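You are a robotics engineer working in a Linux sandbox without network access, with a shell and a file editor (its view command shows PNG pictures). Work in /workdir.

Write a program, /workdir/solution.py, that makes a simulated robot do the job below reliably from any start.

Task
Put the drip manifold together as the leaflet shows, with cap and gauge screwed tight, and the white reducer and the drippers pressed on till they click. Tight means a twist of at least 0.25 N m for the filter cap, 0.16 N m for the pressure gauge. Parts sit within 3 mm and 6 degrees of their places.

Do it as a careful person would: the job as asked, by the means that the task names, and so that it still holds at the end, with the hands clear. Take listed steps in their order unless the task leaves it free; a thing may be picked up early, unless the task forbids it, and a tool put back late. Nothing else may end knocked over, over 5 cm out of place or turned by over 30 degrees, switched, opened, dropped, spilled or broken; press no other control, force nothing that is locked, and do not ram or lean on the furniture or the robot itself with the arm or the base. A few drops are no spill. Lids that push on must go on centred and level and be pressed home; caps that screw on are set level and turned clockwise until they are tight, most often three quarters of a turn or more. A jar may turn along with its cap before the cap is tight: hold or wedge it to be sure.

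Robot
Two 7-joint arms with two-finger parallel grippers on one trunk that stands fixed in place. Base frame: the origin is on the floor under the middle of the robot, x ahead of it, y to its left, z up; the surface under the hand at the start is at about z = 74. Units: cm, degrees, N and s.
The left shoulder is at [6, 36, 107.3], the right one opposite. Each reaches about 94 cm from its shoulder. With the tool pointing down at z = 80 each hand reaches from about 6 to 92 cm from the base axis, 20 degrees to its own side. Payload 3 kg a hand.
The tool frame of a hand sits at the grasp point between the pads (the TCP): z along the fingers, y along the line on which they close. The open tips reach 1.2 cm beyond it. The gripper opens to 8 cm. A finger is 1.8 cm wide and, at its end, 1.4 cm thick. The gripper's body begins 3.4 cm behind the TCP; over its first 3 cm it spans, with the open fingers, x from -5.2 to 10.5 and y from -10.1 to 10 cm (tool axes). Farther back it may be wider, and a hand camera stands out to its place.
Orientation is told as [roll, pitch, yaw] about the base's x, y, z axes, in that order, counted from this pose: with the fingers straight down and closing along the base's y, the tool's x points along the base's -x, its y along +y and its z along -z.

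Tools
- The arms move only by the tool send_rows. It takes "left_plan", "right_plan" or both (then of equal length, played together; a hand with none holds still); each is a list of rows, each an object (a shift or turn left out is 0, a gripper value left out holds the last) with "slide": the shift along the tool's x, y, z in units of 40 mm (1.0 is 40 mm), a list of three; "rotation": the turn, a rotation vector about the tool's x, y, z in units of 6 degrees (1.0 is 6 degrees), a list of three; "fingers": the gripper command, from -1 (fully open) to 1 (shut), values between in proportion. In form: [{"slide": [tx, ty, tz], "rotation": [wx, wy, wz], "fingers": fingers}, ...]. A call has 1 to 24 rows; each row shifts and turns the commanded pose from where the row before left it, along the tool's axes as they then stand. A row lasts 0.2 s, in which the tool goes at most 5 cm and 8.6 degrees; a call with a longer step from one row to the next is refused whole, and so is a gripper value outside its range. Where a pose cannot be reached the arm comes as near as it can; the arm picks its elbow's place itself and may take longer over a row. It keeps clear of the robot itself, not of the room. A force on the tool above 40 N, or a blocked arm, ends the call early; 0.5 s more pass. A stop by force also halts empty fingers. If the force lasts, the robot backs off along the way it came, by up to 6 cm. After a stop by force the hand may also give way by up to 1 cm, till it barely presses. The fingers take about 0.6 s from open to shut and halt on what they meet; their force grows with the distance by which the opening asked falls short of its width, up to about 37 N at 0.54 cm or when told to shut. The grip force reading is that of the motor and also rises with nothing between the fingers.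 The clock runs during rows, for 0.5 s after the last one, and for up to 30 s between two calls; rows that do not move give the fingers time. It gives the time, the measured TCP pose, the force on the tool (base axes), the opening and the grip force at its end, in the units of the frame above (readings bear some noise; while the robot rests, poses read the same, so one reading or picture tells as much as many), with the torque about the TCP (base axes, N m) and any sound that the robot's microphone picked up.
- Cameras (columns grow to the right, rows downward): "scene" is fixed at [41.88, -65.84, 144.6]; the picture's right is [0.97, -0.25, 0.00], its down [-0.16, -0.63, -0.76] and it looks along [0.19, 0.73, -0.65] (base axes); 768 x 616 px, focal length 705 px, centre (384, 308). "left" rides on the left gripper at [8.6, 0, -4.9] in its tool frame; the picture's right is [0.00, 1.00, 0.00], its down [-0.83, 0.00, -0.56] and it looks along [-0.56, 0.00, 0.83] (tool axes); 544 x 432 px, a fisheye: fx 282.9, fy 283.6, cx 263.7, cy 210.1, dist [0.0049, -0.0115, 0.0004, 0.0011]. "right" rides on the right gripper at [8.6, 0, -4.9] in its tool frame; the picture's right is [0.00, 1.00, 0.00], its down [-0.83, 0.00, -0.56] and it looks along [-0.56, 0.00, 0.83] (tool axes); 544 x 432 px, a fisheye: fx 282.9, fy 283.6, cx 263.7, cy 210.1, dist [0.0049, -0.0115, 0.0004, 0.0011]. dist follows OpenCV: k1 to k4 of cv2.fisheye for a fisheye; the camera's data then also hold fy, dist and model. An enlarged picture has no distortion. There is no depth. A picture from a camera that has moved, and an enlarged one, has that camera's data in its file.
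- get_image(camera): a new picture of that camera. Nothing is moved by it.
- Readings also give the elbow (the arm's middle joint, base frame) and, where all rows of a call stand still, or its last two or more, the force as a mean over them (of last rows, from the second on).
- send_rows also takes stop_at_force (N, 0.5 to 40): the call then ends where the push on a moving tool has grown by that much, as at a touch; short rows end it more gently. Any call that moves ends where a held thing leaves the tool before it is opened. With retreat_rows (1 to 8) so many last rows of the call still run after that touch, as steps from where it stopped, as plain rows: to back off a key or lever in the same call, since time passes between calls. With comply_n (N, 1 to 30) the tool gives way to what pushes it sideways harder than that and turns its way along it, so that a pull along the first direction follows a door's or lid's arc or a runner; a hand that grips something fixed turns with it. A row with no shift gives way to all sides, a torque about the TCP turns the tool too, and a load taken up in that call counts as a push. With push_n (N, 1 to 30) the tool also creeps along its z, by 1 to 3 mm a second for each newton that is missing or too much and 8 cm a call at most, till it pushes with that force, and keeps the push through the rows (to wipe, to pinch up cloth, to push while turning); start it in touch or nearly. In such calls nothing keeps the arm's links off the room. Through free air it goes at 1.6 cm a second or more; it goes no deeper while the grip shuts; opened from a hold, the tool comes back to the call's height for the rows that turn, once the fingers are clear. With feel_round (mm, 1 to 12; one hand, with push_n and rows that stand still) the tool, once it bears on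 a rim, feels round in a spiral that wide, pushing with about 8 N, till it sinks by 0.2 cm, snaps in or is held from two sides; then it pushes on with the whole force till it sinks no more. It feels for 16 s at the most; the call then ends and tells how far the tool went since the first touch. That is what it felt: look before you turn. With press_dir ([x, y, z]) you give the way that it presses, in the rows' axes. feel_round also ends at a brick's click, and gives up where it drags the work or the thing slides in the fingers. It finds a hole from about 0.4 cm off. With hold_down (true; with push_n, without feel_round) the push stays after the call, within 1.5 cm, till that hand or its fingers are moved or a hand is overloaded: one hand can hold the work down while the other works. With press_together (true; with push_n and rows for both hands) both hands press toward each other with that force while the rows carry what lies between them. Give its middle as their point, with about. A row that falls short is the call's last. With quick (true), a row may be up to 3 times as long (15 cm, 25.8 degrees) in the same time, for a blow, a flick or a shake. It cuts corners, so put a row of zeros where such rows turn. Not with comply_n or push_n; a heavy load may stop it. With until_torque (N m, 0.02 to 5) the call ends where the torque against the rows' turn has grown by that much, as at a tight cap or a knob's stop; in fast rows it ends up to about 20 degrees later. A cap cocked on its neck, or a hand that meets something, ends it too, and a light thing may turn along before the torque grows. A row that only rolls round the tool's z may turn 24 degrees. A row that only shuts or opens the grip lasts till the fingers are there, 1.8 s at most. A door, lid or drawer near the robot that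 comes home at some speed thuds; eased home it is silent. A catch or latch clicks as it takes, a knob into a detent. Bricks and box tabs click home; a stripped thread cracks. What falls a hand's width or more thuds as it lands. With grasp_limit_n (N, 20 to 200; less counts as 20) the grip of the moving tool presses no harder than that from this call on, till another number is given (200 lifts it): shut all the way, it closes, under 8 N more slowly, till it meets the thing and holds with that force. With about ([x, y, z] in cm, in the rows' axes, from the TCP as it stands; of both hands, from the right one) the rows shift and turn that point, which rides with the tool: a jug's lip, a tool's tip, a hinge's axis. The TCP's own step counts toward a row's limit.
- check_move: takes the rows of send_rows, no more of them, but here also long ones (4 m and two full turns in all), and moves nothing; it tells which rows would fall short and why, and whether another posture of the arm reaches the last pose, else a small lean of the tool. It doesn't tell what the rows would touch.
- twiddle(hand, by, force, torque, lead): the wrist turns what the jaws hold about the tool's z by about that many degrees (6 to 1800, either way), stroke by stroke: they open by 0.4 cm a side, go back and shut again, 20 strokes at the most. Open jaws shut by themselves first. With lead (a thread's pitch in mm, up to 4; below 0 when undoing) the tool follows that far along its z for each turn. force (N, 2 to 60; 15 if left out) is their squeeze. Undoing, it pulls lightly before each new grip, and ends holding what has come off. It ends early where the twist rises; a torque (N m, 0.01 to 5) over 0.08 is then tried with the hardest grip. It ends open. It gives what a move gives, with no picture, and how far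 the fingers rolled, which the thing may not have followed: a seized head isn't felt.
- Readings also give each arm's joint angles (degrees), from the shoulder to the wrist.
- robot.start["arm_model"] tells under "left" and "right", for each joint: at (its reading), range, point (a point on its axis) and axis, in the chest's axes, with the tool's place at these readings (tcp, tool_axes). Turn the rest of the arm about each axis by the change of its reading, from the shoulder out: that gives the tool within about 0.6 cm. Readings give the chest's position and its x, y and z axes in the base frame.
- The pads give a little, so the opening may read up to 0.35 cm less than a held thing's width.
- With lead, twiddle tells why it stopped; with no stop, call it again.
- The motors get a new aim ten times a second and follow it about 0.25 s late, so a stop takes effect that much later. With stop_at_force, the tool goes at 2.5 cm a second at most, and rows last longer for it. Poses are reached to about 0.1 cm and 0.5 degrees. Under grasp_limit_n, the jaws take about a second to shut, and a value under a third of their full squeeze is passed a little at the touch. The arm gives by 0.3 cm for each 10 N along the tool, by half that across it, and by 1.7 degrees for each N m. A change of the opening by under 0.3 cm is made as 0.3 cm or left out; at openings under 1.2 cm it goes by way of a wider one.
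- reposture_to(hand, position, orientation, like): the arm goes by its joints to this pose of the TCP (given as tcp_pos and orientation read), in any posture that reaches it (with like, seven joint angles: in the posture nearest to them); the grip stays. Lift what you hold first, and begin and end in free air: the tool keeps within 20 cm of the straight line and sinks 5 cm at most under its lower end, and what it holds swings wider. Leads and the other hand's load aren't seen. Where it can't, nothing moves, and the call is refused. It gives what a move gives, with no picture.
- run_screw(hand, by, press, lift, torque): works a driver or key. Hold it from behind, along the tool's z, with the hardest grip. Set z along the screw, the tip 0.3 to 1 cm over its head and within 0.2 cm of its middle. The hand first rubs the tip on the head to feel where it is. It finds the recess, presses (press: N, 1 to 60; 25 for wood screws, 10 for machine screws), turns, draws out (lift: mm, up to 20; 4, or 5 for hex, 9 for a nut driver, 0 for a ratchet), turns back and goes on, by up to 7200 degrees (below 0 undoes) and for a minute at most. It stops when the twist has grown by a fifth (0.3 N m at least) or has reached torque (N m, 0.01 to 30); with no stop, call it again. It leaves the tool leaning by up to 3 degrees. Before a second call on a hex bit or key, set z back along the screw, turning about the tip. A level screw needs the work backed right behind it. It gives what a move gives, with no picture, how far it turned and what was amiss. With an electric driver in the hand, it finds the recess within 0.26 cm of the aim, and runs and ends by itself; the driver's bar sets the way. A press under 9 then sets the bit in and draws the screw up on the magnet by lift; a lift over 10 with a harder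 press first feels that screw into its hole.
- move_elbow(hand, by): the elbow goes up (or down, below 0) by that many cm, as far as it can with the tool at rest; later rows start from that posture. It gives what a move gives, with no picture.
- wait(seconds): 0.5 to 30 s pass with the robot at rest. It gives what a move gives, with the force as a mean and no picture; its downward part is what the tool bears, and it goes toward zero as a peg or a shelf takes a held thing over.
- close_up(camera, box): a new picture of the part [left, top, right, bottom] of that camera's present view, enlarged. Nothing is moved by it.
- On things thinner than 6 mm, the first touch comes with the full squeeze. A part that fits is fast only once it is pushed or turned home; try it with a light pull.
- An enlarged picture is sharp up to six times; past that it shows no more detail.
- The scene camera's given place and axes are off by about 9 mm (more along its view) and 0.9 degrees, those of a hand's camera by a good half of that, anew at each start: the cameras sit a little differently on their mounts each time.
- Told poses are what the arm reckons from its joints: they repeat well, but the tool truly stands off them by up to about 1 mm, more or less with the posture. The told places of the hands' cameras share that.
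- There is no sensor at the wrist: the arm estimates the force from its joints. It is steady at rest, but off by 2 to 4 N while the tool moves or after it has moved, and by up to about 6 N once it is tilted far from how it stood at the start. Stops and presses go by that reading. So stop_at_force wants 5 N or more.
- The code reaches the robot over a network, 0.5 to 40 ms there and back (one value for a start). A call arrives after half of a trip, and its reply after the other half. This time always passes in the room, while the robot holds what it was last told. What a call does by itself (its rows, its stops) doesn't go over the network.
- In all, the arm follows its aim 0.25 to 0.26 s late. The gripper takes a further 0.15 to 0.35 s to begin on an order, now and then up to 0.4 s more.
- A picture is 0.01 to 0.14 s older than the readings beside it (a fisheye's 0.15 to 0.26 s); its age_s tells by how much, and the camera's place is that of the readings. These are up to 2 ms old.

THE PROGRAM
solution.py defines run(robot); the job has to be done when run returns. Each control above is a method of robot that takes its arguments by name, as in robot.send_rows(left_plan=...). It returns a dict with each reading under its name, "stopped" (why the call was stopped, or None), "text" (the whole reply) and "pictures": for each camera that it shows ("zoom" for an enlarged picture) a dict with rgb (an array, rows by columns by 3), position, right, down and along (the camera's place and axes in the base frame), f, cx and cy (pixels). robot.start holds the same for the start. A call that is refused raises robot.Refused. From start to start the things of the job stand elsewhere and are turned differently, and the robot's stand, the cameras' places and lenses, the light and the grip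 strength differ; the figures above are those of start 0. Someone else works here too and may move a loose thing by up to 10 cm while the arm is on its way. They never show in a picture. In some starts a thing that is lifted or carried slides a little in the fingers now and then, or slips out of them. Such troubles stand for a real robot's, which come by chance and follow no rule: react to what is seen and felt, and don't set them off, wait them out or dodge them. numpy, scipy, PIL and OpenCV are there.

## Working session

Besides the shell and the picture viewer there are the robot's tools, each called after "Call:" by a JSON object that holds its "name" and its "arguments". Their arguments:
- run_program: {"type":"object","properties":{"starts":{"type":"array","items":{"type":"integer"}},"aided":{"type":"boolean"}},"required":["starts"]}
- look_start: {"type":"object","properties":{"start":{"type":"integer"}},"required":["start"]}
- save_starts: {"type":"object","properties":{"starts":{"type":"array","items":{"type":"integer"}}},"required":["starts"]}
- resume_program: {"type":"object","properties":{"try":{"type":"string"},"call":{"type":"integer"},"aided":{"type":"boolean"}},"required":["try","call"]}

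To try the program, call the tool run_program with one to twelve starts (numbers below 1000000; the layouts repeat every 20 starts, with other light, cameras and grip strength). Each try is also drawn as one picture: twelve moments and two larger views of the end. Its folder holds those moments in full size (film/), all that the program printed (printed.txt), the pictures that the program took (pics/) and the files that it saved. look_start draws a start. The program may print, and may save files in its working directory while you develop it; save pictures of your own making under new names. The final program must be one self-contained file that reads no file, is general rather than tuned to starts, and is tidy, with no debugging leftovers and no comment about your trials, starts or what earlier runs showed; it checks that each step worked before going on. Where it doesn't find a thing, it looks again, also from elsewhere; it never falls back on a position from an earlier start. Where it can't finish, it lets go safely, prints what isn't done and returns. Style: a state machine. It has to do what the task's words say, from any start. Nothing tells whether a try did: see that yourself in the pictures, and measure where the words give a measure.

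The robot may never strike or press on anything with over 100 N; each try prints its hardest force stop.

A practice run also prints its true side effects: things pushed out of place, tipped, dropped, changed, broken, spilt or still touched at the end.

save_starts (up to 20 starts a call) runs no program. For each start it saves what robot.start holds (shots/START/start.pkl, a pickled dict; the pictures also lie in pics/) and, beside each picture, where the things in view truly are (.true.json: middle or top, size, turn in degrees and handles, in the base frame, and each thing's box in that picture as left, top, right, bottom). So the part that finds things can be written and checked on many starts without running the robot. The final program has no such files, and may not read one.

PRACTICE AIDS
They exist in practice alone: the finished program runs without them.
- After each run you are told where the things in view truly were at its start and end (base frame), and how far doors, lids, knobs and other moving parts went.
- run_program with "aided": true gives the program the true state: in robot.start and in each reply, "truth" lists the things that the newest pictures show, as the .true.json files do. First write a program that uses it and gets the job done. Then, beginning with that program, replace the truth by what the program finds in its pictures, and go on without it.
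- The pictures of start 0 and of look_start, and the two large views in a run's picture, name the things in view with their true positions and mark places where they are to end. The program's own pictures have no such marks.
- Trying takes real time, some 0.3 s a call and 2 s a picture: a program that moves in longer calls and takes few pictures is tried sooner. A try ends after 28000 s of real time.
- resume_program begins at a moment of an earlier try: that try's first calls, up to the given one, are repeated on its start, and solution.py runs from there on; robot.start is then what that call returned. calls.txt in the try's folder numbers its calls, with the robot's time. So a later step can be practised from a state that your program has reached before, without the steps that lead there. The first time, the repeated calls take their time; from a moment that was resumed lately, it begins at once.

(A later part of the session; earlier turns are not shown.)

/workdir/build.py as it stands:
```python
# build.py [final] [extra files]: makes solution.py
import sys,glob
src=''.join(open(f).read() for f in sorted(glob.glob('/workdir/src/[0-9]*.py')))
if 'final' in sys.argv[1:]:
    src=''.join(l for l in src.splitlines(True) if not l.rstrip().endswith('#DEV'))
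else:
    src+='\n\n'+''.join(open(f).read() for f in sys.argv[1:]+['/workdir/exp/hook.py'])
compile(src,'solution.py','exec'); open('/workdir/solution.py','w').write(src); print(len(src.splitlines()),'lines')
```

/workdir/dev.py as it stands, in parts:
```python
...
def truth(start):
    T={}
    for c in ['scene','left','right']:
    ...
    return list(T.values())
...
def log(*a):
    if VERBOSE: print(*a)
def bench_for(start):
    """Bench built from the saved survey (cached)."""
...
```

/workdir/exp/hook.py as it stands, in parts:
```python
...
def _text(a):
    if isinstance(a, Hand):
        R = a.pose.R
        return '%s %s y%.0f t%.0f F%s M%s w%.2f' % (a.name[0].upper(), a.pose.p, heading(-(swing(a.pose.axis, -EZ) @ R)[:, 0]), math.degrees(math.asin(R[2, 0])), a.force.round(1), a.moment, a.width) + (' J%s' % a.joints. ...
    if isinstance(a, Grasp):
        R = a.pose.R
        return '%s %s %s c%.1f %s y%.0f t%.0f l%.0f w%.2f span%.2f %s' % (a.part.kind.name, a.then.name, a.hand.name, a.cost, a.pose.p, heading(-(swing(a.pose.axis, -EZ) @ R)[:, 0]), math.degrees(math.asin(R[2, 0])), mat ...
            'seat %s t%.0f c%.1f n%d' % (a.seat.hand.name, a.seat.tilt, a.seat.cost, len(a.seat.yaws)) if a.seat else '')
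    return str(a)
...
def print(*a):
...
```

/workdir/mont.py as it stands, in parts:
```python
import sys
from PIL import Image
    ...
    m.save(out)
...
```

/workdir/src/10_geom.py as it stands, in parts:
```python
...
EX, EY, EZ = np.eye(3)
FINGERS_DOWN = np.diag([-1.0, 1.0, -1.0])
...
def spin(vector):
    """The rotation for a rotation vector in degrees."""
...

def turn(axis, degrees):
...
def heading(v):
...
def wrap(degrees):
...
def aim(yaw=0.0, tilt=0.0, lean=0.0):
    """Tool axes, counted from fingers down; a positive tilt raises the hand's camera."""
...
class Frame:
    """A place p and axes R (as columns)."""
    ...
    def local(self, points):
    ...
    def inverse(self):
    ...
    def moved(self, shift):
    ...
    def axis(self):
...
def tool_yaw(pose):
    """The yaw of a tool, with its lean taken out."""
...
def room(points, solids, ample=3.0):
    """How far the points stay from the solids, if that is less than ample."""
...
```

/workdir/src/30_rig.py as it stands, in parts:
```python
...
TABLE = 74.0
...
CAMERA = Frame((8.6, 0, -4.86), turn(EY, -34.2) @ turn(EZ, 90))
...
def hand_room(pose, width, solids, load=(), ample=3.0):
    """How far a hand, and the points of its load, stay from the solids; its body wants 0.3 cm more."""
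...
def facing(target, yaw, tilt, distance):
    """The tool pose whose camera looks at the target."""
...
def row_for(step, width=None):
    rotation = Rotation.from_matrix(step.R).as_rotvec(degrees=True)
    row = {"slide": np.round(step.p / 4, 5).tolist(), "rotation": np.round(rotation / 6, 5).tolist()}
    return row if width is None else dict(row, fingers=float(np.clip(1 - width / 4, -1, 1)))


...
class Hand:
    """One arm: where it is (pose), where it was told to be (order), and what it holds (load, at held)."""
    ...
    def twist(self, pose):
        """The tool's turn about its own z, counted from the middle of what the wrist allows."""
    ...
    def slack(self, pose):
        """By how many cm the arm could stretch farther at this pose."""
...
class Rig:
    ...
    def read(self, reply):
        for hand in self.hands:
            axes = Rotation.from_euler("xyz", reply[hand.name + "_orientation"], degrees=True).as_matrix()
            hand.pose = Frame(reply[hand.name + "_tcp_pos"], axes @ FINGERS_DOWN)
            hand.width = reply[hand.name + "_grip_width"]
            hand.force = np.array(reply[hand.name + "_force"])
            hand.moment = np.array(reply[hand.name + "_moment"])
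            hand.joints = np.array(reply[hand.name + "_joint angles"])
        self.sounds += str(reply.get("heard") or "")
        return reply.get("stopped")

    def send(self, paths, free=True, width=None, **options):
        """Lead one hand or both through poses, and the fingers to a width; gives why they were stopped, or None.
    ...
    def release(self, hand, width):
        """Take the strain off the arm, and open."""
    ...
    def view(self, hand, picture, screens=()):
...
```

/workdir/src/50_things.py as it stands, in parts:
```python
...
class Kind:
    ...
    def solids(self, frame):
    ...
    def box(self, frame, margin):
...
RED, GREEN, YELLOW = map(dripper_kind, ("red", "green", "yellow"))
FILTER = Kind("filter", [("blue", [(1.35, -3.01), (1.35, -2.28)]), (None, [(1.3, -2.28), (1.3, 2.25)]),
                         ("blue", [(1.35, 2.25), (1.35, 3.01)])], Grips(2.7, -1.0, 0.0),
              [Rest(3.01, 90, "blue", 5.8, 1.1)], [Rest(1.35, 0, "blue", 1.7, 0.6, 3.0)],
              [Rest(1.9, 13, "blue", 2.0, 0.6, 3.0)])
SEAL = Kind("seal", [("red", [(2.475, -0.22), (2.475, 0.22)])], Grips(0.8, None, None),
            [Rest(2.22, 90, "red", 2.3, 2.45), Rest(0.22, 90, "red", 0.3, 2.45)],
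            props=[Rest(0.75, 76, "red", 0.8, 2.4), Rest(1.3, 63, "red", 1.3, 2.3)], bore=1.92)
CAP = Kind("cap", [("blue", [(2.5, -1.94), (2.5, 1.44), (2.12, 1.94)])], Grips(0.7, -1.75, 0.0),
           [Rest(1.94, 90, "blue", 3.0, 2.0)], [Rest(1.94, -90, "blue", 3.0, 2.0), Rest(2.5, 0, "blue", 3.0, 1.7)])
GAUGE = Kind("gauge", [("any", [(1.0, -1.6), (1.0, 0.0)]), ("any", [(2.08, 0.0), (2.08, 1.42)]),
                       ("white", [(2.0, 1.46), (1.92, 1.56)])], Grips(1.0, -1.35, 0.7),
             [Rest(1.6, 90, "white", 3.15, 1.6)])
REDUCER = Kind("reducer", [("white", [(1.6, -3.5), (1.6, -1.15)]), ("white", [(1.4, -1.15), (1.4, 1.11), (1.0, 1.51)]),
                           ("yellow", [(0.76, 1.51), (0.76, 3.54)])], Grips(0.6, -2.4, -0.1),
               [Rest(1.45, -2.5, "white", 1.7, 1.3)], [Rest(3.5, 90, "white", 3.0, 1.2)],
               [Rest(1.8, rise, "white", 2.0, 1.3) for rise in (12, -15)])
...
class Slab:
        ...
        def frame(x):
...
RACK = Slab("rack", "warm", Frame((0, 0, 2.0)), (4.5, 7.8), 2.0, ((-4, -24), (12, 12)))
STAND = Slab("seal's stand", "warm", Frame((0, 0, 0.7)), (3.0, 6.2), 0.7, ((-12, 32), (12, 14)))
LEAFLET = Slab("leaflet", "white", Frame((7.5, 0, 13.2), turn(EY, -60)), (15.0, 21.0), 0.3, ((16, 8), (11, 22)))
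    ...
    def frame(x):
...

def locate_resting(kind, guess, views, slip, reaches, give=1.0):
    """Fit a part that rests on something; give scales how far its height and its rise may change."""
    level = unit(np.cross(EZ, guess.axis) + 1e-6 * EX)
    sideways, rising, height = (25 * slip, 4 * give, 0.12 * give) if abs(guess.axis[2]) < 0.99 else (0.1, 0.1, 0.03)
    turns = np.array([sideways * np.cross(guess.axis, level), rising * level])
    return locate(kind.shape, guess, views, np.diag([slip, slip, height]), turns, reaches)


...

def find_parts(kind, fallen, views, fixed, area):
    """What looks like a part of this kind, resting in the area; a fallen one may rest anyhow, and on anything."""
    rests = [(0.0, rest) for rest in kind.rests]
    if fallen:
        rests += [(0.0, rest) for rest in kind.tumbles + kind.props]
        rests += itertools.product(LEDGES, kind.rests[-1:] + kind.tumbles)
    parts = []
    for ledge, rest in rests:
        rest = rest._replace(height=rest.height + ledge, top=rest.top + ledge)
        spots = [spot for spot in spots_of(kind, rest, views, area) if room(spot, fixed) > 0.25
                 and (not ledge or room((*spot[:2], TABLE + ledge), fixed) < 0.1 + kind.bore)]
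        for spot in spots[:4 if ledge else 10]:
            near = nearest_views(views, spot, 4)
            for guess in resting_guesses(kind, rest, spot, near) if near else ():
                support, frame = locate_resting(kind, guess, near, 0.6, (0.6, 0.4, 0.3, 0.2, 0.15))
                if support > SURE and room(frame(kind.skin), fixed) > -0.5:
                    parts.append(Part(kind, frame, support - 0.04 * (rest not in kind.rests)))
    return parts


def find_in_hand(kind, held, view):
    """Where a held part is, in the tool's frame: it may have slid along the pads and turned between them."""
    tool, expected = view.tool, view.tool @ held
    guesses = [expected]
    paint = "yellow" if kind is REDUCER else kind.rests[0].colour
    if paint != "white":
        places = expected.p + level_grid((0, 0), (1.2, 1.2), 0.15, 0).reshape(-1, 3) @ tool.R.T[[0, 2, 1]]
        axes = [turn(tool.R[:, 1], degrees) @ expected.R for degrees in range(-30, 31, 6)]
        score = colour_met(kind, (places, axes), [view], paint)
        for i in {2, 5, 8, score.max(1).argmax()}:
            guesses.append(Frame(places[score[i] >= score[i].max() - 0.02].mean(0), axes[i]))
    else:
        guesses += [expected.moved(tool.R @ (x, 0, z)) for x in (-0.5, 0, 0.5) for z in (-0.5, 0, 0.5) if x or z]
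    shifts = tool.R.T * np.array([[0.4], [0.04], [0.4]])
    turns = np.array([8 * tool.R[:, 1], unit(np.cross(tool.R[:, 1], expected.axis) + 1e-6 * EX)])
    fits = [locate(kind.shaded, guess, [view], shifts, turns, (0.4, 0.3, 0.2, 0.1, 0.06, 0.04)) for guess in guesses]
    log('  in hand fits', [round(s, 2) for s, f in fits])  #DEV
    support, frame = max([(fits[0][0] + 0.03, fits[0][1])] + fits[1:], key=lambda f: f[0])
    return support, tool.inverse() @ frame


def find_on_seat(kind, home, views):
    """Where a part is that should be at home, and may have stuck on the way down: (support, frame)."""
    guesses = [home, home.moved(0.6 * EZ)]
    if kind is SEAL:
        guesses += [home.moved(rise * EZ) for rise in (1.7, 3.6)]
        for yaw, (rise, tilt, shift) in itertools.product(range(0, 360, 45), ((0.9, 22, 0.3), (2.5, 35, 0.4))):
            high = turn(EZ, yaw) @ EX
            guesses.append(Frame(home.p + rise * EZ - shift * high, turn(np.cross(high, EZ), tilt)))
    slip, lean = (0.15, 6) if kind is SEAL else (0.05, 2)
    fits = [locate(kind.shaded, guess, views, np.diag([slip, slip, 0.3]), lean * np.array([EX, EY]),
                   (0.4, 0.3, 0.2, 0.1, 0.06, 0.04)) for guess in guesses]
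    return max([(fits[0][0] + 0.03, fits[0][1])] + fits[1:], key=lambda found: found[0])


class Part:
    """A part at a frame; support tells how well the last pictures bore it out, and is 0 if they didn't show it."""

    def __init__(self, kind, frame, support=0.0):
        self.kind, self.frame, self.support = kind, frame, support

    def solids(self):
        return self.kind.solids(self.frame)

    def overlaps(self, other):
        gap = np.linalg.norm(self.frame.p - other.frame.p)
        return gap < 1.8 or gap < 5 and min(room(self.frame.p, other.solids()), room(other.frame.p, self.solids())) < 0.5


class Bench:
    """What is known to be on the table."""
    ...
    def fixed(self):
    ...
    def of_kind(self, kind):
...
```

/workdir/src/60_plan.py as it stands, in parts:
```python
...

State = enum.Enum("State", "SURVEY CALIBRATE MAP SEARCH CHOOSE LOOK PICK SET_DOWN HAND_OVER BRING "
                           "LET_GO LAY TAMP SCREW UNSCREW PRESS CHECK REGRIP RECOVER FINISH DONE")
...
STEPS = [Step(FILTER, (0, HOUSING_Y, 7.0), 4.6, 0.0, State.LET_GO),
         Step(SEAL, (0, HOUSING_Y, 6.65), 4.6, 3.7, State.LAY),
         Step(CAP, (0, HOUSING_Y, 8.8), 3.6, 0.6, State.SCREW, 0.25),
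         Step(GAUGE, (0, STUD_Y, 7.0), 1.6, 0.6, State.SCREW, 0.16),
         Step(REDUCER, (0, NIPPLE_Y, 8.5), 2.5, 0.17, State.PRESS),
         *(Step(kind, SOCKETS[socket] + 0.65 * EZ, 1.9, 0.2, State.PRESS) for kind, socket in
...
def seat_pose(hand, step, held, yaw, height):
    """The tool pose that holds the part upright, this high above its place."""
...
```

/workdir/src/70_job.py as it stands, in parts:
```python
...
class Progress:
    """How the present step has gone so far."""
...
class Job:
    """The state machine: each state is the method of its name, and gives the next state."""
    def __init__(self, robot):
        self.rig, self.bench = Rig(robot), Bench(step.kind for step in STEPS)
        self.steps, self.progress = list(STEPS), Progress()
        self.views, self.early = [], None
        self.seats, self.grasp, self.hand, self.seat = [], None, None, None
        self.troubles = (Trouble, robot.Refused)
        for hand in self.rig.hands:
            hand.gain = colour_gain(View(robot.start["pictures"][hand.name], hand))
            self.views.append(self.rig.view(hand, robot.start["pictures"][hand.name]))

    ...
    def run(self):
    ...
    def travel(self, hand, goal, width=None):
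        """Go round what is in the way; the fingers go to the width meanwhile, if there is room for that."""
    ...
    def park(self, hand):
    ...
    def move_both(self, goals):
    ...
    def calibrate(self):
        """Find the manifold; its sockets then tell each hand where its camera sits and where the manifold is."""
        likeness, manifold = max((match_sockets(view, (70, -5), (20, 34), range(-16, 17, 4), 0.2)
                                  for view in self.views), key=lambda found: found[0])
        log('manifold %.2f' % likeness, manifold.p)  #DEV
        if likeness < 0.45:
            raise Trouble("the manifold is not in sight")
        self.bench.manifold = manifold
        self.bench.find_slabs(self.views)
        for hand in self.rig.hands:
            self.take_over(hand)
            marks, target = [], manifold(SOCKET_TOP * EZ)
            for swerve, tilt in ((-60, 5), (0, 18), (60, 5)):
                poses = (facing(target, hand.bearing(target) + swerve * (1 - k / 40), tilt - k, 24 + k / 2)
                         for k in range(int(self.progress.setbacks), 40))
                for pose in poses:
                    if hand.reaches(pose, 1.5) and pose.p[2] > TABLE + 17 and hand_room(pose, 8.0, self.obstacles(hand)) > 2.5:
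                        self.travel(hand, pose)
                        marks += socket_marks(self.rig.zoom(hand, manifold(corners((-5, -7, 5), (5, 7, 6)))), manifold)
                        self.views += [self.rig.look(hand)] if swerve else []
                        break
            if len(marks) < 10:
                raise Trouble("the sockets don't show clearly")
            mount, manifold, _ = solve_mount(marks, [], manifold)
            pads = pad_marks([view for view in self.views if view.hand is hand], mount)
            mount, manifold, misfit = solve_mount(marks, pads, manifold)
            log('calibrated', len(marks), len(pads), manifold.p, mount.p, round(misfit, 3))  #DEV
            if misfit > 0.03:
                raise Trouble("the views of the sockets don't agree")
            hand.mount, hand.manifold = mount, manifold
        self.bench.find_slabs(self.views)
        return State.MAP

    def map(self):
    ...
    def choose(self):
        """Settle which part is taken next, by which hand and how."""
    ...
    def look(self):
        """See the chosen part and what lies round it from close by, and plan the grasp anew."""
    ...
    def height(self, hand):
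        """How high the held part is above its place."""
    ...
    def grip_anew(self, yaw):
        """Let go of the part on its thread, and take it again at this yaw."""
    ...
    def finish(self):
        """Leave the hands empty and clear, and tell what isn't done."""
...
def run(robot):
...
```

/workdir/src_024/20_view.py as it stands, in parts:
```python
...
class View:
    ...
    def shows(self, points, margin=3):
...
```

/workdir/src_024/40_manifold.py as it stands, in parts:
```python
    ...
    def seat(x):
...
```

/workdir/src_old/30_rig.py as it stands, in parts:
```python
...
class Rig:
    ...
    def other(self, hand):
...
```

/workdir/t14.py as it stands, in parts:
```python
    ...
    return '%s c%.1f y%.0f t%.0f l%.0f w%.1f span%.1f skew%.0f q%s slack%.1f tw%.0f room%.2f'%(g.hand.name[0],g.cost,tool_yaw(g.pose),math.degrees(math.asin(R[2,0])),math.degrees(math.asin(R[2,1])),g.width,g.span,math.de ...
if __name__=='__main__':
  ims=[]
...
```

```bash
cd /workdir && cat > mock.py <<'EOF'
"""Kinematic mock: runs the state machine with perception stubbed by the truth. usage: mock.py [-v] [-d p] starts"""
import dev, time, sys, random, traceback
from dev import *
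G=dev.__dict__
class Refused(Exception): pass
class Mock:
    Refused=Refused
    def __init__(s,start,drop=0.0,seed=0):
        s.b,s.H=bench_for(start); s.st=pickle.load(open(f'/workdir/shots/{start}/start.pkl','rb')); s.start=s.st
        s.parts=[Part(p.kind,p.frame) for p in s.b.loose]; s.b.loose=s.parts
        s.t=0; s.calls=0; s.pics=0; s.drop=drop; s.rnd=random.Random(seed+start); s.notes=Counter(); s.turned={}; s.done={}
        s.h={}
        for n,sd in (('left',1),('right',-1)):
            h=Hand(n,sd); h.pose=Frame(s.st[n+'_tcp_pos'],Rotation.from_euler('xyz',s.st[n+'_orientation'],degrees=True).as_matrix()@FINGERS_DOWN); s.h[n]=h
        s.h['left'].other,s.h['right'].other=s.h['right'],s.h['left']; s.state=''
    def reply(s,stopped=None,heard=None):
        r=dict(stopped=stopped,heard=heard,time=s.t); s.calls+=1
        for n,h in s.h.items():
            r[n+'_tcp_pos']=h.pose.p.tolist(); r[n+'_orientation']=Rotation.from_matrix(h.pose.R@FINGERS_DOWN.T).as_euler('xyz',degrees=True).tolist()
            r[n+'_grip_width']=h.width; r[n+'_force']=[0,0,0]; r[n+'_moment']=[0,0,0]; r[n+'_joint angles']=[0,10,0,100,0,50,0]
        return r
    def note(s,x):
        s.notes[s.state+':'+x]+=1; log('   MOCK',x)
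    def step_of(s,p):
        for st in STEPS:
            if st.kind is p.kind and np.linalg.norm((p.frame.p-s.b.manifold(st.place))[:2])<0.5 and p.frame.axis[2]>0.9 and p.frame.p[2]-s.b.manifold(st.place)[2]<st.entry+0.3: return st
    def fingers(s,h,w):
        if w<0.1:
            if h.load: return
            best=None
            for p in s.parts:
                q=h.pose.local(p.frame(p.kind.skin)); m=(abs(q[:,0])<0.95)&(q[:,2]<1.2)&(q[:,2]>-2)&(abs(q[:,1])<h.width/2+0.2)
                if m.any() and (best is None or m.sum()>best[0]): best=(m.sum(),p,np.ptp(q[m,1]))
            if best:
                _,p,sp=best; h.load=p; h.held=h.pose.inverse()@p.frame; h.width=max(sp,0.63) if p.kind is not SEAL else 2.3 if sp>3 else 0.63
                if p.kind is SEAL and sp>3: h.held.p[2]=1.08
            else: h.width=0
        else:
            p=h.load; h.width=w; h.load=None
            if p and h.other.load is not p:
                st=s.step_of(p)
                if st:
                    if st.then in (State.LAY,State.LET_GO): p.frame=Frame(s.b.manifold(st.place)); s.done[p]=st
                else: s.settle(p)
    def settle(s,p):
        ax=p.frame.axis; rise=math.degrees(math.asin(np.clip(ax[2],-1,1)))
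        rests=[r for r in p.kind.rests+p.kind.tumbles if not (p.kind is SEAL and r.height>1)]
        r=min(rests,key=lambda r:abs(r.rise-rise)); fall=p.frame.p[2]-TABLE-r.height
        if fall>0.6 or abs(r.rise-rise)>12: s.note('%s released %.1f up, %d deg off'%(p.kind.name,fall,abs(r.rise-rise)))
        p.frame=Frame((*p.frame.p[:2],TABLE+r.height),turn(EZ,heading(ax))@turn(EY,90-r.rise))
    def fall(s,h):
        p=h.load; h.load=None; h.width=0; s.note('DROP '+p.kind.name)
        r=s.rnd.choice([r for r in p.kind.rests+p.kind.tumbles if not (p.kind is SEAL and r.height>1)])
        for _ in range(999):
            p.frame=Frame((*(p.frame.p[:2]*0+h.pose.p[:2]+[s.rnd.gauss(0,8),s.rnd.gauss(0,8)]),TABLE+r.height),turn(EZ,s.rnd.uniform(0,360))@turn(EY,90-r.rise))
            if room(p.frame(p.kind.skin),s.b.solids(p))>0.02: break
    def send_rows(s,left_plan=None,right_plan=None,stop_at_force=None,until_torque=None,grasp_limit_n=None):
        plans={n:p for n,p in (('left',left_plan),('right',right_plan)) if p}; N=len(next(iter(plans.values()))); assert 1<=N<=24
        heard=None; s.t+=0.5
        for i in range(N):
            s.t+=0.2
            for n,pl in plans.items():
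                h=s.h[n]; row=pl[i]; d=np.array(row['slide'])*4; w=np.array(row['rotation'])*6
                roll=np.allclose(d,0,atol=1e-3) and np.allclose(w[:2],0,atol=1e-2)
                if np.linalg.norm(d)>5 or np.linalg.norm(w)>(24 if roll else 8.6): raise Refused('row too long %s %s'%(d,w))
                old=h.pose; h.pose=old@Frame(d,spin(w)); moving=np.linalg.norm(d)+np.linalg.norm(w)>1e-3
                if h.slack(h.pose)<-0.1: s.note('out of reach')
                if abs(h.twist(h.pose))>158: s.note('twist')
                p=h.load
                if p and h.other.load is not p and moving:
                    was=p.frame; new=h.pose@h.held; p.frame=new; st=s.step_of(p)
                    if st:
                        home=s.b.manifold(st.place); z=new.p[2]-home[2]
                        if st.then is State.SCREW:
                            T=s.turned.get(p,0)
                            if T or z<st.touch:
                                T=s.turned[p]=T+wrap(tool_yaw(old)-tool_yaw(h.pose)); p.frame=Frame(home+EZ*st.touch*max(0,1-T/1080))
                                if T>1080:
                                    s.done[p]=st
                                    if until_torque: return s.reply('the torque grew')
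                        if st.then is State.PRESS and z<-0.7 and p not in s.done: heard='snap'; s.done[p]=st
                        if p in s.done: p.frame=Frame(home)
                        if stop_at_force and z<st.touch and st.then is not State.LAY and h.pose.p[2]<old.p[2]:
                            h.pose=h.pose.moved((st.touch-z)*EZ); p.frame=h.pose@h.held; return s.reply('force')
                    elif s.drop and h.pose.p[2]>80 and s.rnd.random()<s.drop: s.fall(h); return s.reply('the held thing left','thud')
                if 'fingers' in row and (i==0 and not moving or i==min(3,N-1)):
                    s.fingers(h,(1-row['fingers'])*4); s.t+=1.2*(N==1)
                if moving:
                    mine=h.load; sol=s.b.fixed()+[x for q in s.parts if q is not mine and not (q.kind is SEAL and s.state in('PICK','SET_DOWN','CHECK')) for x in q.solids()]
                    g=hand_room(h.pose,h.width,sol,ample=0.3)
                    if g<-0.05: s.note('hand hits')
                    if mine and not s.step_of(mine) and room(mine.frame(mine.kind.skin),sol,0.3)<-0.1: s.note('load hits')
                    if np.linalg.norm(h.pose.p-h.other.pose.p)<45 and hand_room(h.pose,h.width,h.other.solids(),ample=0.3)<0: s.note('hands hit')
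        return s.reply(None,heard)
    def wait(s,seconds): s.t+=seconds; return s.reply()
    def get_image(s,camera): s.pics+=1; return dict(pictures={camera:s.st['pictures'][camera]})
    def close_up(s,camera,box):
        assert box[2]-box[0]>3 and box[3]-box[1]>3,box
        s.pics+=1; return dict(pictures={'zoom':s.st['pictures'][camera]})
def text(a):
    if isinstance(a,Hand): return '%s %s y%.0f w%.2f'%(a.name[0],a.pose.p.round(1),tool_yaw(a.pose),a.width)
    if isinstance(a,Grasp): return '%s %s %s c%.1f %s y%.0f w%.1f span%.1f %s'%(a.part.kind.name,a.then.name,a.hand.name,a.cost,a.pose.p.round(1),tool_yaw(a.pose),a.width,a.span,'seat %s t%.0f c%.1f n%d'%(a.seat.hand.name,a.seat.tilt,a.seat.cost,len(a.seat.yaws)) if a.seat else '')
    return str(a)
def play(start,verbose,drop,seed=0):
    M=Mock(start,drop,seed); line=[]
    def mylog(*a):
        if a[0]=='==': M.state=a[1]
        if a[0]=='planned' and a[1]: g=a[1]; line.append('%s:%s%s%.0f%s'%(g.part.kind.name[:3],g.then.name[0],g.hand.name[0],g.cost,'/t%dn%d'%(round(g.seat.tilt),len(g.seat.yaws)) if g.seat and (abs(g.seat.tilt)>1 or len(g.seat.yaws)>1) else ''))
        if verbose: print('%.0f'%M.t,*map(text,a))
    G['log']=globals()['log']=mylog
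    def pr(*a): line.append('<'+' '.join(map(str,a))+'>'); mylog('PRINT',*a)
    G['print']=pr
    def near(kind,p): return min((q for q in M.parts if kind is None or q.kind is kind),key=lambda q:np.linalg.norm(q.frame.p-p))
    G['find_parts']=lambda kind,fallen,views,fixed,area:[Part(kind,p.frame,0.9) for p in M.parts if p.kind is kind and p not in M.done and not any(h.load is p for h in M.h.values()) and (abs(p.frame.p[:2]-area[0])<area[1]).all() and any(v.shows(p.frame(kind.skin)).mean()>0.5 for v in views)]
    G['locate_resting']=lambda kind,guess,*a:(0.9,near(kind,guess.p).frame)
    G['locate']=lambda shape,guess,*a:(0.9,near(None,guess.p).frame)
    G['find_in_hand']=lambda kind,held,view:(0.9,M.h[view.hand.name].held)
    G['find_on_seat']=lambda kind,home,views:(0.9,near(kind,home.p).frame)
    G['match_sockets']=lambda *a:(0.9,M.b.manifold)
    G['socket_marks']=lambda *a:[0]*6
    G['pad_marks']=lambda *a:[]
    G['solve_mount']=lambda *a:(CAMERA,M.b.manifold,0.01)
    G['colour_gain']=lambda v:np.ones(3)
    Bench.find_slabs=lambda self,views:self.slabs.update(M.b.slabs)
    Bench.refit_rack=lambda self,view:None
    t=time.time()
    try: Job(M).run()
    except Exception: line.append(traceback.format_exc())
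    print(start,'done',len(M.done),'robot %.0f calls %d pics %d cpu %.0f'%(M.t,M.calls,M.pics,time.time()-t),' '.join(line),dict(M.notes),flush=True)
if __name__=='__main__':
    a=sys.argv[1:]; v='-v' in a; a=[x for x in a if x!='-v']; d=0; seed=0
    if '-d' in a: i=a.index('-d'); d=float(a[i+1]); del a[i:i+2]
    if '-s' in a: i=a.index('-s'); seed=int(a[i+1]); del a[i:i+2]
    for s in a: play(int(s),v,d,seed)
EOF
export OMP_NUM_THREADS=1; timeout 550 python3 mock.py -v 6 > v/m6.txt; tail -n 3 v/m6.txt | cut -c1-2500
```

```text
456 move l [63. 50. 98.] y-0 w8.00  
456 PRINT Not fitted: cap, gauge, reducer, red dripper, red dripper, green dripper, green dripper, yellow dripper, yellow dripper
6 done 2 robot 456 calls 191 pics 75 cpu 11 fil:Bl1 sea:Sl0 sea:Bl0 cap:Bl2/t0n29 <trouble in SCREW: the cap is not on its thread> cap:Bl3/t0n29 <trouble in PICK: the fingers missed the cap> cap:Bl4/t0n19 <trouble in PICK: the fingers missed the cap> cap:Bl4/t0n19 <trouble in PICK: the fingers missed the cap> cap:Bl5/t0n12 <trouble in PICK: the fingers missed the cap> cap:Bl6/t0n8 <trouble in PICK: the fingers missed the cap> cap:Br11/t-24n12 <trouble in PICK: the fingers missed the cap> cap:Bl12/t-24n18 <trouble in PICK: the fingers missed the cap> cap:Br14/t-24n6 <trouble in PICK: the fingers missed the cap> cap:Br14/t24n6 <trouble in PICK: the fingers missed the cap> cap:Bl15/t24n8 <trouble in PICK: the fingers missed the cap> cap:Bl16/t24n8 <trouble in PICK: the fingers missed the cap> cap:Bl17/t24n8 <trouble in PICK: the fingers missed the cap> <Not fitted: cap, gauge, reducer, red dripper, red dripper, green dripper, green dripper, yellow dripper, yellow dripper> {}
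```

```bash
cd /workdir && awk '/== BRING cap/{p=1} p' v/m6.txt | head -30 | cut -c1-200
```

```text
132 == BRING cap
136 move l [74.1 12.2 87.9] y76 w5.00  
136 in hand 0.90 [ 0. -0. -0.] turn 0.0 [ 0.  -0.   0.7] [ 0. -0. -1.]
138 move l [74.1 12.2 87.1] y76 w5.00  
140 feel l [74.1 12.2 84.1] y76 w5.00 short 0.40 force
141 feel l [74.1 12.2 84.1] y76 w5.00 short 0.40 force
141 bears at 0.60
141 == SCREW cap
150 stroke 280 total 280 l [74.1 12.2 83.8] y156 w5.00 
153 grip 5.8 l [74.1 12.2 83.8] y156 w5.80
163 grip 0.0 l [74.1 12.2 83.9] y76 w2.70
166 grip 5.8 l [74.1 12.2 83.9] y76 w5.80
166 PRINT trouble in SCREW: the cap is not on its thread
166 == RECOVER cap
172 move l [63. 50. 98.] y0 w8.00  
172 == SURVEY cap
183 == MAP cap
183   found cap 0.90 [74.061 12.155 83.195] [0. 0. 1.]
183   found gauge 0.90 [51.739 46.666 75.6  ] [-0. -0.  1.]
183   found reducer 0.90 [58.013 13.767 75.447] [-0.997  0.051 -0.067]
183   found red dripper 0.90 [65.812 18.115 74.969] [ 0.797 -0.605  0.   ]
183   found red dripper 0.90 [ 76.825 -36.099  74.936] [ 0.968 -0.25  -0.019]
183   found green dripper 0.90 [47.266 -7.154 74.958] [ 0.534 -0.846 -0.002]
183   found green dripper 0.90 [61.604 -3.451 75.022] [ 0.115  0.993 -0.004]
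183   found yellow dripper 0.90 [ 63.853 -11.853  75.047] [-0.517 -0.856 -0.007]
183   found yellow dripper 0.90 [ 58.662 -28.109  75.051] [-0.85   0.527  0.019]
183 == CHOOSE cap
183 chosen cap BRING left c3.1 [74.1 12.2 83.9] y-0 w7.0 span5.0 seat left t0 c3.1 n29
183 == LOOK cap
187 move l [74.4 12.5 95.2] y41 w8.00  
```

```bash
cd /workdir && sed -i 's/if m.any() and (best is None or m.sum()>best\[0\]): best=(m.sum(),p,np.ptp(q\[m,1\]))/if m.any() and (best is None or np.ptp(q[m,1])>best[0]): best=(np.ptp(q[m,1]),p,np.ptp(q[m,1]))/' mock.py && export OMP_NUM_THREADS=1; (timeout 570 python3 mock.py 6 0 1 2 3 4 7 8 9 5 > v/m0.txt 2>&1 & timeout 570 python3 mock.py 10 11 12 13 14 16 17 18 19 15 > v/m1.txt 2>&1; wait); cat v/m0.txt v/m1.txt | cut -c1-1200
```

```text
6 done 11 robot 879 calls 379 pics 97 cpu 13 fil:Bl1 sea:Sl0 sea:Bl0 cap:Bl2/t0n29 gau:Bl4/t0n11 red:Sl1 red:Hr0 red:Hr4 red:Hl2 gre:Hl2 gre:Sl2 gre:Hl2 yel:Hr6/t-8n1 yel:Sr2 yel:Hl2 <The manifold is put together.> {'CHECK:hand hits': 1}
0 done 11 robot 907 calls 395 pics 100 cpu 44 fil:Bl1 sea:Sl0 sea:Bl0 cap:Bl2/t0n29 gau:Bl4/t0n10 red:Sl1 red:Hr0 red:Hr2 red:Hl2 gre:Sr4 gre:Hl4 gre:Sr6 gre:Hr2 yel:Hr7 yel:Sr5 yel:Hr2 <The manifold is put together.> {'CHECK:hand hits': 1, 'PICK:hand hits': 2, 'SET_DOWN:hand hits': 1}
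1 done 11 robot 968 calls 417 pics 106 cpu 33 red:Sl4 fil:Bl1 sea:Sl0 sea:Bl0 cap:Bl2/t0n29 gau:Bl4/t0n11 red:Sr1 red:Hr0 red:Hr2 red:Hl2 gre:Sr2 gre:Hl2 gre:Sr3 gre:Hr2 yel:Sr0 yel:Hl2 yel:Sl1 yel:Hl2 <The manifold is put together.> {'CHECK:hand hits': 1, 'PICK:hand hits': 2}
2 done 11 robot 948 calls 411 pics 106 cpu 33 fil:Bl1 sea:Sl0 sea:Bl0 cap:Bl2/t0n29 gau:Bl4/t0n11 red:Hr0 red:Sl2 red:Hl3 red:Sr6 red:Hl3 gre:Sl2 gre:Hl2 gre:Sr5 gre:Hl2 yel:Sr0 yel:Hl2 yel:Sr0 yel:Hl2 <The manifold is put together.> {'CHECK:hand hits': 1}
3 done 11 robot 941 calls 416 pics 106 cpu 25 fil:Bl1 sea:Sl0 sea:Bl0 cap:Bl2/t0n29 gau:Bl6/t0n10 red:Sl3 red:Hr0 red:Hl5 red:Sr4 red:Hl3 gre:Sr0 gre:Hl2 gre:Sr4 gre:Hl3 yel:Sr0 yel:Hl2 yel:Sr5 yel:Hl2 <The manifold is put together.> {'CHECK:hand hits': 1}
4 done 11 robot 904 calls 391 pics 100 cpu 25 fil:Bl4/t-8n1 sea:Sl0 sea:Bl0 cap:Bl2/t0n29 gau:Bl4/t0n11 red:Sl1 red:Hr0 red:Hr4 red:Sl4 red:Hl2 gre:Hl2 gre:Sr1 gre:Hl2 yel:Hr6/t-8n1 yel:Sr2 yel:Hl2 <The manifold is put together.> {'CHECK:hand hits': 1}
7 done 11 robot 925 calls 397 pics 100 cpu 64 red:Sr5 fil:Bl1 sea:Sl0 sea:Bl0 cap:Bl7/t-16n28 gau:Bl4/t0n11 red:Hl1 red:Hl2 red:Hl2 gre:Hr10/t-16n1 gre:Sr3 gre:Hl2 yel:Sr2 yel:Hl2 yel:Sr7 yel:Hl2 <The manifold is put together.> {'CHECK:hand hits': 1, 'HAND_OVER:hands hit': 7, 'HAND_OVER:hand hits': 6, 'BRING:hand hits': 3, 'BRING:load hits': 1}
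8 done 11 robot 945 calls 405 pics 103 cpu 37 fil:Bl1 sea:Sl0 sea:Bl0 cap:Bl2/t0n29 gau:Br4/t0n11 red:Hl1 red:Sr0 red:Hl2 red:Sr2 red:Hl2 gre:Hl2 gre:Sr4 gre:Hl2 yel:Sr2 yel:Hl2 yel:Sr5 yel:Hl2 <The manifold is put together.> {'CHECK:hand hits': 1}
9 done 11 robot 1012 calls 440 pics 106 cpu 28 fil:Br1 sea:Sl0 sea:Br0 cap:Bl6/t-8n21 gau:Br4/t0n10 red:Hl2 red:Sr1 red:Hl2 red:Sr2 red:Hl2 gre:Sr3 gre:Hl3 gre:Sr5 gre:Hl2 yel:Sr0 yel:Hl2 yel:Sr0 yel:Hl2 <The manifold is put together.> {'CHECK:hand hits': 1}
5 done 11 robot 997 calls 451 pics 100 cpu 137 gre:Sr15 fil:Bl3 sea:Sl0 sea:Bl1 cap:Bl3/t0n28 gau:Br10/t-16n6 red:Sl6 red:Hr0 red:Hl7/t-8n1 red:Hl2 gre:Hl4 gre:Hl3 yel:Sr0 yel:Hl6/t-8n1 yel:Sr5 yel:Hl2 <The manifold is put together.> {'SET_DOWN:hand hits': 2, 'CHECK:hand hits': 1}
10 done 11 robot 899 calls 392 pics 100 cpu 57 gre:Sl5 fil:Bl1 sea:Sl0 sea:Bl0 cap:Bl2/t0n29 gau:Bl4/t0n11 red:Sl1 red:Hr0 red:Hr2 red:Sl0 red:Hr2 gre:Hl2 gre:Hr2 yel:Hr3 yel:Sr5 yel:Hr2 <The manifold is put together.> {'CHECK:hand hits': 1}
11 done 11 robot 862 calls 374 pics 94 cpu 36 yel:Sr6 fil:Bl1 sea:Sl0 sea:Bl0 cap:Bl2/t0n29 gau:Br4/t0n10 red:Hl3 red:Hl2 red:Hr2 gre:Hr7/t-8n1 gre:Sr2 gre:Hl2 yel:Hl2 yel:Hr3 <The manifold is put together.> {'CHECK:hand hits': 1}
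12 done 11 robot 847 calls 372 pics 94 cpu 19 fil:Bl1 sea:Sl0 sea:Bl0 cap:Bl3/t0n29 gau:Bl4/t0n10 red:Hl5/t-8n1 red:Sr2 red:Hl2 red:Sl3 red:Hl2 gre:Hl2 gre:Hr2 yel:Hl2 yel:Hr4 <The manifold is put together.> {'CHECK:hand hits': 1}
13 done 11 robot 864 calls 382 pics 97 cpu 38 fil:Bl1 sea:Sl0 sea:Bl0 cap:Bl2/t0n29 gau:Br4/t0n10 red:Hl3/t-8n1 red:Sl2 red:Hl2 red:Sr7 red:Hr2 gre:Hl2 gre:Hr2 yel:Hl2 yel:Sr4 yel:Hl2 <The manifold is put together.> {'CHECK:hand hits': 1}
14 done 11 robot 885 calls 388 pics 97 cpu 15 fil:Bl1 sea:Sl0 sea:Bl0 cap:Bl8/t-16n28 gau:Bl4/t0n10 red:Sl1 red:Hr0 red:Hr2 red:Sl0 red:Hl2 gre:Hl3 gre:Hr2 yel:Hl4 yel:Sr4 yel:Hl2 <The manifold is put together.> {'CHECK:hand hits': 1}
16 done 11 robot 876 calls 379 pics 97 cpu 56 gre:Sr5 fil:Bl1 sea:Sl0 sea:Bl0 cap:Bl2/t0n29 gau:Bl4/t0n11 red:Sl1 red:Hr0 red:Hr2 red:Hr2 gre:Hr2 gre:Hr2 yel:Hr4 yel:Sl5 yel:Hr2 <The manifold is put together.> {'CHECK:hand hits': 1}
17 done 11 robot 830 calls 363 pics 94 cpu 15 fil:Bl1 sea:Sl0 sea:Bl0 cap:Bl2/t0n29 gau:Bl4/t0n11 red:Sl3 red:Hr0 red:Hl3 red:Sr5 red:Hr2 gre:Hr2 gre:Hl5 yel:Hr2 yel:Hr2 <The manifold is put together.> {'CHECK:hand hits': 1}
18 done 11 robot 918 calls 396 pics 100 cpu 31 gre:Sr5 fil:Bl1 sea:Sl0 sea:Bl0 cap:Bl2/t0n29 gau:Br4/t0n11 red:Hl1 red:Hl2 red:Sr2 red:Hl2 gre:Hl2 gre:Hr2 yel:Sr0 yel:Hl2 yel:Sl5 yel:Hl3 <The manifold is put together.> {'CHECK:hand hits': 1}
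19 done 11 robot 951 calls 407 pics 103 cpu 48 fil:Bl1 sea:Sl0 sea:Bl0 cap:Bl2/t0n29 gau:Br4/t0n11 red:Hl0 red:Hl2 red:Sl4 red:Hl2 gre:Sr0 gre:Hl2 gre:Sr7 gre:Hl2 yel:Sr0 yel:Hl2 yel:Sr0 yel:Hl2 <The manifold is put together.> {'CHECK:hand hits': 1}
15 done 11 robot 1009 calls 439 pics 108 cpu 74 fil:Bl5/t-8n1 sea:Sl0 sea:Bl2 cap:Bl6/t-8n14 gau:Br6/t0n11 red:Sl1 red:Hr2 red:Hl6/t-8n1 red:Sr5 red:Hl2 gre:Sr0 gre:Hl3 gre:Sr16 <trouble in SET_DOWN: there is no room to set the green dripper down> gre:Hl3 yel:Sr0 yel:Hl3 yel:Sr5 yel:Hl2 <The manifold is put together.> {'CHECK:hand hits': 1, 'SET_DOWN:hand hits': 1}
```

```bash
cd /workdir && cat > mkq.py <<'EOF'
# mkq.py exp_file: dev build that begins at CHOOSE, with saved calibration and survey (starts 0-19 only)
import sys,pickle,subprocess
cal={}
for s in range(20):
    run='007_start%d'%s if s<10 else '008_start%d'%s
    C=pickle.load(open(f'/workdir/runs/{run}/calib.pkl','rb')); st=pickle.load(open(f'/workdir/shots/{s}/start.pkl','rb'))
    sl,lo=pickle.load(open(f'/workdir/v/bench{s}.pkl','rb'))
    cal[round(st['pictures']['scene']['f'],2),round(st['pictures']['scene']['position'][0],1)]=(s,{n:[x.tolist() for x in v] for n,v in C.items()},[(n,p.tolist(),R.tolist()) for n,p,R in sl],[(n,p.tolist(),R.tolist()) for n,p,R in lo])
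open('v/cal.py','w').write('CAL=%r\n'%cal+'''
def preload(job):
    p=job.rig.robot.start['pictures']['scene']; s,C,sl,lo=CAL[round(p['f'],2),round(p['position'][0],1)]
    for h in job.rig.hands:
        a=C[h.name]; h.mount=Frame(a[0],a[1]); h.manifold=Frame(a[2],a[3]); h.gain=np.array(a[4])
    K={k.name:k for k in (RED,GREEN,YELLOW,FILTER,SEAL,CAP,GAUGE,REDUCER,RACK,STAND,LEAFLET)}; b=job.bench
    b.manifold=job.rig.left.manifold; b.slabs={K[n]:Frame(p,R) for n,p,R in sl}; b.loose=[Part(K[n],Frame(p,R)) for n,p,R in lo]
    job.views=[]; job.move_both({h:h.park for h in job.rig.hands})
    return s
def drive(job,state,until=(State.DONE,)):
    while state not in until and state is not State.DONE:
        try:
            log('==',state.name,job.step.kind.name if job.steps else '')
            state=getattr(job,state.name.lower())()
        except job.troubles as trouble:
            print("trouble in %s: %s"%(state.name,trouble)); job.progress.setbacks+=1; state=State.RECOVER
        if job.progress.setbacks>5 and state is not State.DONE: state=State.FINISH
    return state
''')
subprocess.run(['python3','build.py','v/cal.py',sys.argv[1]])
EOF
cat > exp/q1.py <<'EOF'
def profile(job):
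    rig,hand,step=job.rig,job.hand,job.step
    yaw=hand.yaw(hand.pose)
    if yaw<job.seat.yaws[-1]+45: job.grip_anew(job.seat.yaws[0]); yaw=hand.yaw(hand.pose)
    z=job.height(hand); rig.wait(1.0); log('PROFILE',step.kind.name,0,hand)
    for a in (1,2,3,4,6,8,11,14,18,24,32,40):
        p=seat_pose(hand,step,hand.held,yaw-a,z); rig.send({hand:[p]*4},free=False); log('PROFILE',a,'%.1f'%(yaw-hand.yaw(hand.pose)),hand)
    rig.wait(1.0); log('PROFILE rest',hand)
def move_one(job,near):
    part=min(job.bench.loose,key=lambda p:np.linalg.norm(p.frame.p[:2]-near))
    job.early=[part.frame.p]
    drive(job,State.CHOOSE,(State.SET_DOWN,)); drive(job,State.SET_DOWN,(State.CHOOSE,))
def hardest(job,kind):
    m=job.bench.manifold; return max(job.bench.of_kind(kind),key=lambda p:p.frame.p[0]).frame.p[:2]
def drop(job,kind,tilt,z):
    job.steps=[s for s in STEPS if s.kind is kind]; job.early=[]; job.progress=Progress()
    drive(job,State.CHOOSE,(State.BRING,State.HAND_OVER,State.SET_DOWN))
    h=job.hand; job.travel(h,Frame((42,30,z),aim(0,tilt))); job.rig.release(h,8.0); job.rig.wait(3)
    job.bench.fallen.add(kind); job.park(h)
    drive(job,State.SURVEY,(State.CHOOSE,))
    for y in (-30,30):
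        job.travel(h,facing(np.array((44,30,75.0)),y,10,28)); job.rig.look(h)
def run(robot):
    job=Job(robot); s=preload(job); job.early=[]
    S=lambda *kinds:[next(x for x in STEPS if x.kind is k) for k in kinds]
    if s==0:
        Job.tightened=profile; job.steps=S(GAUGE,CAP); drive(job,State.CHOOSE)
    if s==5:
        job.steps=list(STEPS); job.early=None; job.choose(); job.early=[]
        drive(job,State.LOOK,(State.SET_DOWN,)); drive(job,State.SET_DOWN,(State.CHOOSE,))
        Job.tightened=profile; job.steps=S(GAUGE); job.progress=Progress(); drive(job,State.CHOOSE)
    if s==15:
        job.steps=list(STEPS); move_one(job,hardest(job,GREEN)); move_one(job,hardest(job,YELLOW))
        job.steps=S(REDUCER,GREEN); job.progress=Progress(); drive(job,State.CHOOSE)
    if s==6:
        drop(job,GAUGE,50,90); drop(job,FILTER,30,88); drop(job,CAP,60,90); job.finish()
EOF
python3 mkq.py exp/q1.py
python3 - <<'EOF'
s=open('/workdir/mock.py').read()
s=s.replace("if g<-0.05: s.note('hand hits')","if g<-0.05: s.note('hand hits'); log('      gap %.2f'%g,h,[q.kind.name for q in s.parts if q is not mine and hand_room(h.pose,h.width,q.solids())<0])")
open('/workdir/mock.py','w').write(s)
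EOF
export OMP_NUM_THREADS=1; (for s in 7 0 1 5 15; do python3 mock.py -v $s > v/m$s.log 2>&1; done > /dev/null 2>&1 &)
```

```text
2081 lines
```

Call:
{"name": "run_program", "arguments": {"starts": [0,5,15,6]}}

```text
start 0: the program ran to its end; ended at 374 s after 173 calls; force stops 0; side effects: none; picture: runs/025_start0/film.png
truly, at the start (base frame, cm): mesh filter middle [77.0, 27.6, 77.0], turned -164.0 degrees; rubber seal middle [63.0, 37.2, 76.2], turned -90.0 degrees; filter cap middle [65.3, 5.8, 75.9], turned -45.0 degrees; pressure gauge middle [59.9, 18.5, 75.6], turned -138.0 degrees; pressure reducer middle [50.8, 41.7, 75.5], turned -111.0 degrees; dripper middle [72.3, -31.9, 75.0], turned -36.0 degrees; dripper middle [56.6, -9.3, 75.0], turned 48.0 degrees; dripper middle [76.0, -17.9, 75.0], turned 51.0 degrees; dripper middle [76.6, -22.6, 75.0], turned -125.0 degrees; dripper middle [68.1, -8.1, 75.0], turned -122.0 degrees; dripper middle [63.7, -10.8, 75.0], turned -42.0 degrees
truly, at the end (base frame, cm): mesh filter middle [77.0, 27.6, 77.0], turned -164.0 degrees; rubber seal middle [63.0, 37.2, 76.2], turned -90.0 degrees; filter cap middle [74.0, 17.0, 82.8], turned 104.0 degrees; pressure gauge middle [74.0, 10.8, 81.0], turned -63.0 degrees; pressure reducer middle [50.8, 41.7, 75.5], turned -111.0 degrees; dripper middle [72.3, -31.9, 75.0], turned -36.0 degrees; dripper middle [56.6, -9.3, 75.0], turned 48.0 degrees; dripper middle [76.0, -17.9, 75.0], turned 51.0 degrees; dripper middle [76.6, -22.6, 75.0], turned -125.0 degrees; dripper middle [68.1, -8.1, 75.0], turned -122.0 degrees; dripper middle [63.7, -10.8, 75.0], turned -42.0 degrees
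374 The manifold is put together.
robot 374 s, real 958 s, cpu 3 s, 12 pics

start 5: the program ran to its end; ended at 479 s after 280 calls; force stops 0; side effects: none; picture: runs/025_start5/film.png
truly, at the start (base frame, cm): mesh filter middle [81.5, 36.7, 77.0], turned 148.0 degrees; rubber seal middle [68.0, 27.2, 76.2], turned -90.0 degrees; filter cap middle [57.2, 13.1, 75.9], turned -104.0 degrees; pressure gauge middle [70.2, -8.1, 75.6], turned -85.0 degrees; pressure reducer middle [81.8, 18.6, 75.5], turned -113.0 degrees; dripper middle [65.2, -2.4, 75.0], turned -10.0 degrees; dripper middle [51.9, -16.4, 75.0], turned -7.0 degrees; dripper middle [86.4, -12.3, 75.0], turned -175.0 degrees; dripper middle [60.1, 1.6, 75.0], turned 79.0 degrees; dripper middle [64.3, -21.5, 75.0], turned -124.0 degrees; dripper middle [82.3, -20.1, 75.0], turned 44.0 degrees
truly, at the end (base frame, cm): mesh filter middle [78.9, 7.1, 81.0], turned 112.0 degrees; rubber seal middle [50.0, 24.0, 74.2], turned -95.0 degrees; filter cap middle [57.2, 13.1, 75.9], turned -104.0 degrees; pressure gauge middle [79.0, 0.8, 81.0], turned -116.0 degrees; pressure reducer middle [81.8, 18.6, 75.5], turned -113.0 degrees; dripper middle [65.2, -2.4, 75.0], turned -10.0 degrees; dripper middle [51.9, -16.4, 75.0], turned -7.0 degrees; dripper middle [86.4, -12.3, 75.0], turned -175.0 degrees; dripper middle [60.1, 1.6, 75.0], turned 79.0 degrees; dripper middle [64.3, -21.5, 75.0], turned -124.0 degrees; dripper middle [82.3, -20.1, 75.0], turned 44.0 degrees
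479 The manifold is put together.
robot 479 s, real 1205 s, cpu 80 s, 15 pics

start 15: the program ran to its end; ended at 249 s after 118 calls; force stops 0; side effects: none; picture: runs/025_start15/film.png
truly, at the start (base frame, cm): mesh filter middle [81.3, 28.2, 77.0], turned 34.0 degrees; rubber seal middle [68.0, 22.2, 76.2], turned -90.0 degrees; filter cap middle [82.6, 17.2, 75.9], turned 15.0 degrees; pressure gauge middle [63.0, -1.8, 75.6], turned -130.0 degrees; pressure reducer middle [76.9, 37.7, 75.5], turned 140.0 degrees; dripper middle [77.6, -41.7, 75.0], turned -127.0 degrees; dripper middle [62.1, -8.8, 75.0], turned -12.0 degrees; dripper middle [93.6, -42.4, 75.0], turned 112.0 degrees; dripper middle [66.4, -19.4, 75.0], turned 57.0 degrees; dripper middle [68.8, -36.2, 75.0], turned -27.0 degrees; dripper middle [54.4, -37.4, 75.0], turned -153.0 degrees
truly, at the end (base frame, cm): mesh filter middle [81.3, 28.2, 77.0], turned 34.0 degrees; rubber seal middle [68.0, 22.2, 76.2], turned -90.0 degrees; filter cap middle [82.6, 17.2, 75.9], turned 15.0 degrees; pressure gauge middle [63.0, -1.8, 75.6], turned -130.0 degrees; pressure reducer middle [79.0, 8.0, 82.5], turned -126.0 degrees; dripper middle [77.6, -41.7, 75.0], turned -127.0 degrees; dripper middle [62.1, -8.8, 75.0], turned -12.0 degrees; dripper middle [81.2, -18.0, 80.6], turned 80.0 degrees; dripper middle [66.4, -19.4, 75.0], turned 57.0 degrees; dripper middle [50.2, -2.5, 75.0], turned -71.0 degrees; dripper middle [54.4, -37.4, 75.0], turned -153.0 degrees
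249 The manifold is put together.
robot 249 s, real 584 s, cpu 36 s, 25 pics

start 6: the program ran to its end; ended at 237 s after 119 calls; force stops 0; side effects: none; picture: runs/025_start6/film.png
truly, at the start (base frame, cm): mesh filter middle [77.8, 41.2, 77.0], turned 72.0 degrees; rubber seal middle [63.0, 32.2, 76.2], turned -90.0 degrees; filter cap middle [53.0, 21.6, 75.9], turned -172.0 degrees; pressure gauge middle [51.8, 46.6, 75.6], turned 114.0 degrees; pressure reducer middle [57.9, 13.7, 75.5], turned -93.0 degrees; dripper middle [65.8, 18.0, 75.0], turned 87.0 degrees; dripper middle [76.7, -36.1, 75.0], turned 166.0 degrees; dripper middle [61.5, -3.5, 75.0], turned -97.0 degrees; dripper middle [47.2, -7.2, 75.0], turned 123.0 degrees; dripper middle [58.7, -28.1, 75.0], turned -122.0 degrees; dripper middle [63.8, -11.9, 75.0], turned -31.0 degrees
truly, at the end (base frame, cm): mesh filter middle [44.7, 19.8, 75.4], turned 91.0 degrees; rubber seal middle [63.0, 32.2, 76.2], turned -90.0 degrees; filter cap middle [32.5, 24.2, 76.5], turned 48.0 degrees; pressure gauge middle [51.9, 26.0, 76.1], turned -68.0 degrees; pressure reducer middle [57.9, 13.7, 75.5], turned -93.0 degrees; dripper middle [65.8, 18.0, 75.0], turned 87.0 degrees; dripper middle [76.7, -36.1, 75.0], turned 166.0 degrees; dripper middle [61.5, -3.5, 75.0], turned -97.0 degrees; dripper middle [47.2, -7.2, 75.0], turned 123.0 degrees; dripper middle [58.7, -28.1, 75.0], turned -122.0 degrees; dripper middle [63.8, -11.9, 75.0], turned -31.0 degrees
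124 trouble in PICK: the fingers met something on the way to the cap
140 trouble in PICK: the fingers met something on the way to the cap
159 trouble in PICK: the fingers met something on the way to the cap
237 Not fitted: cap
robot 237 s, real 524 s, cpu 44 s, 44 pics
```

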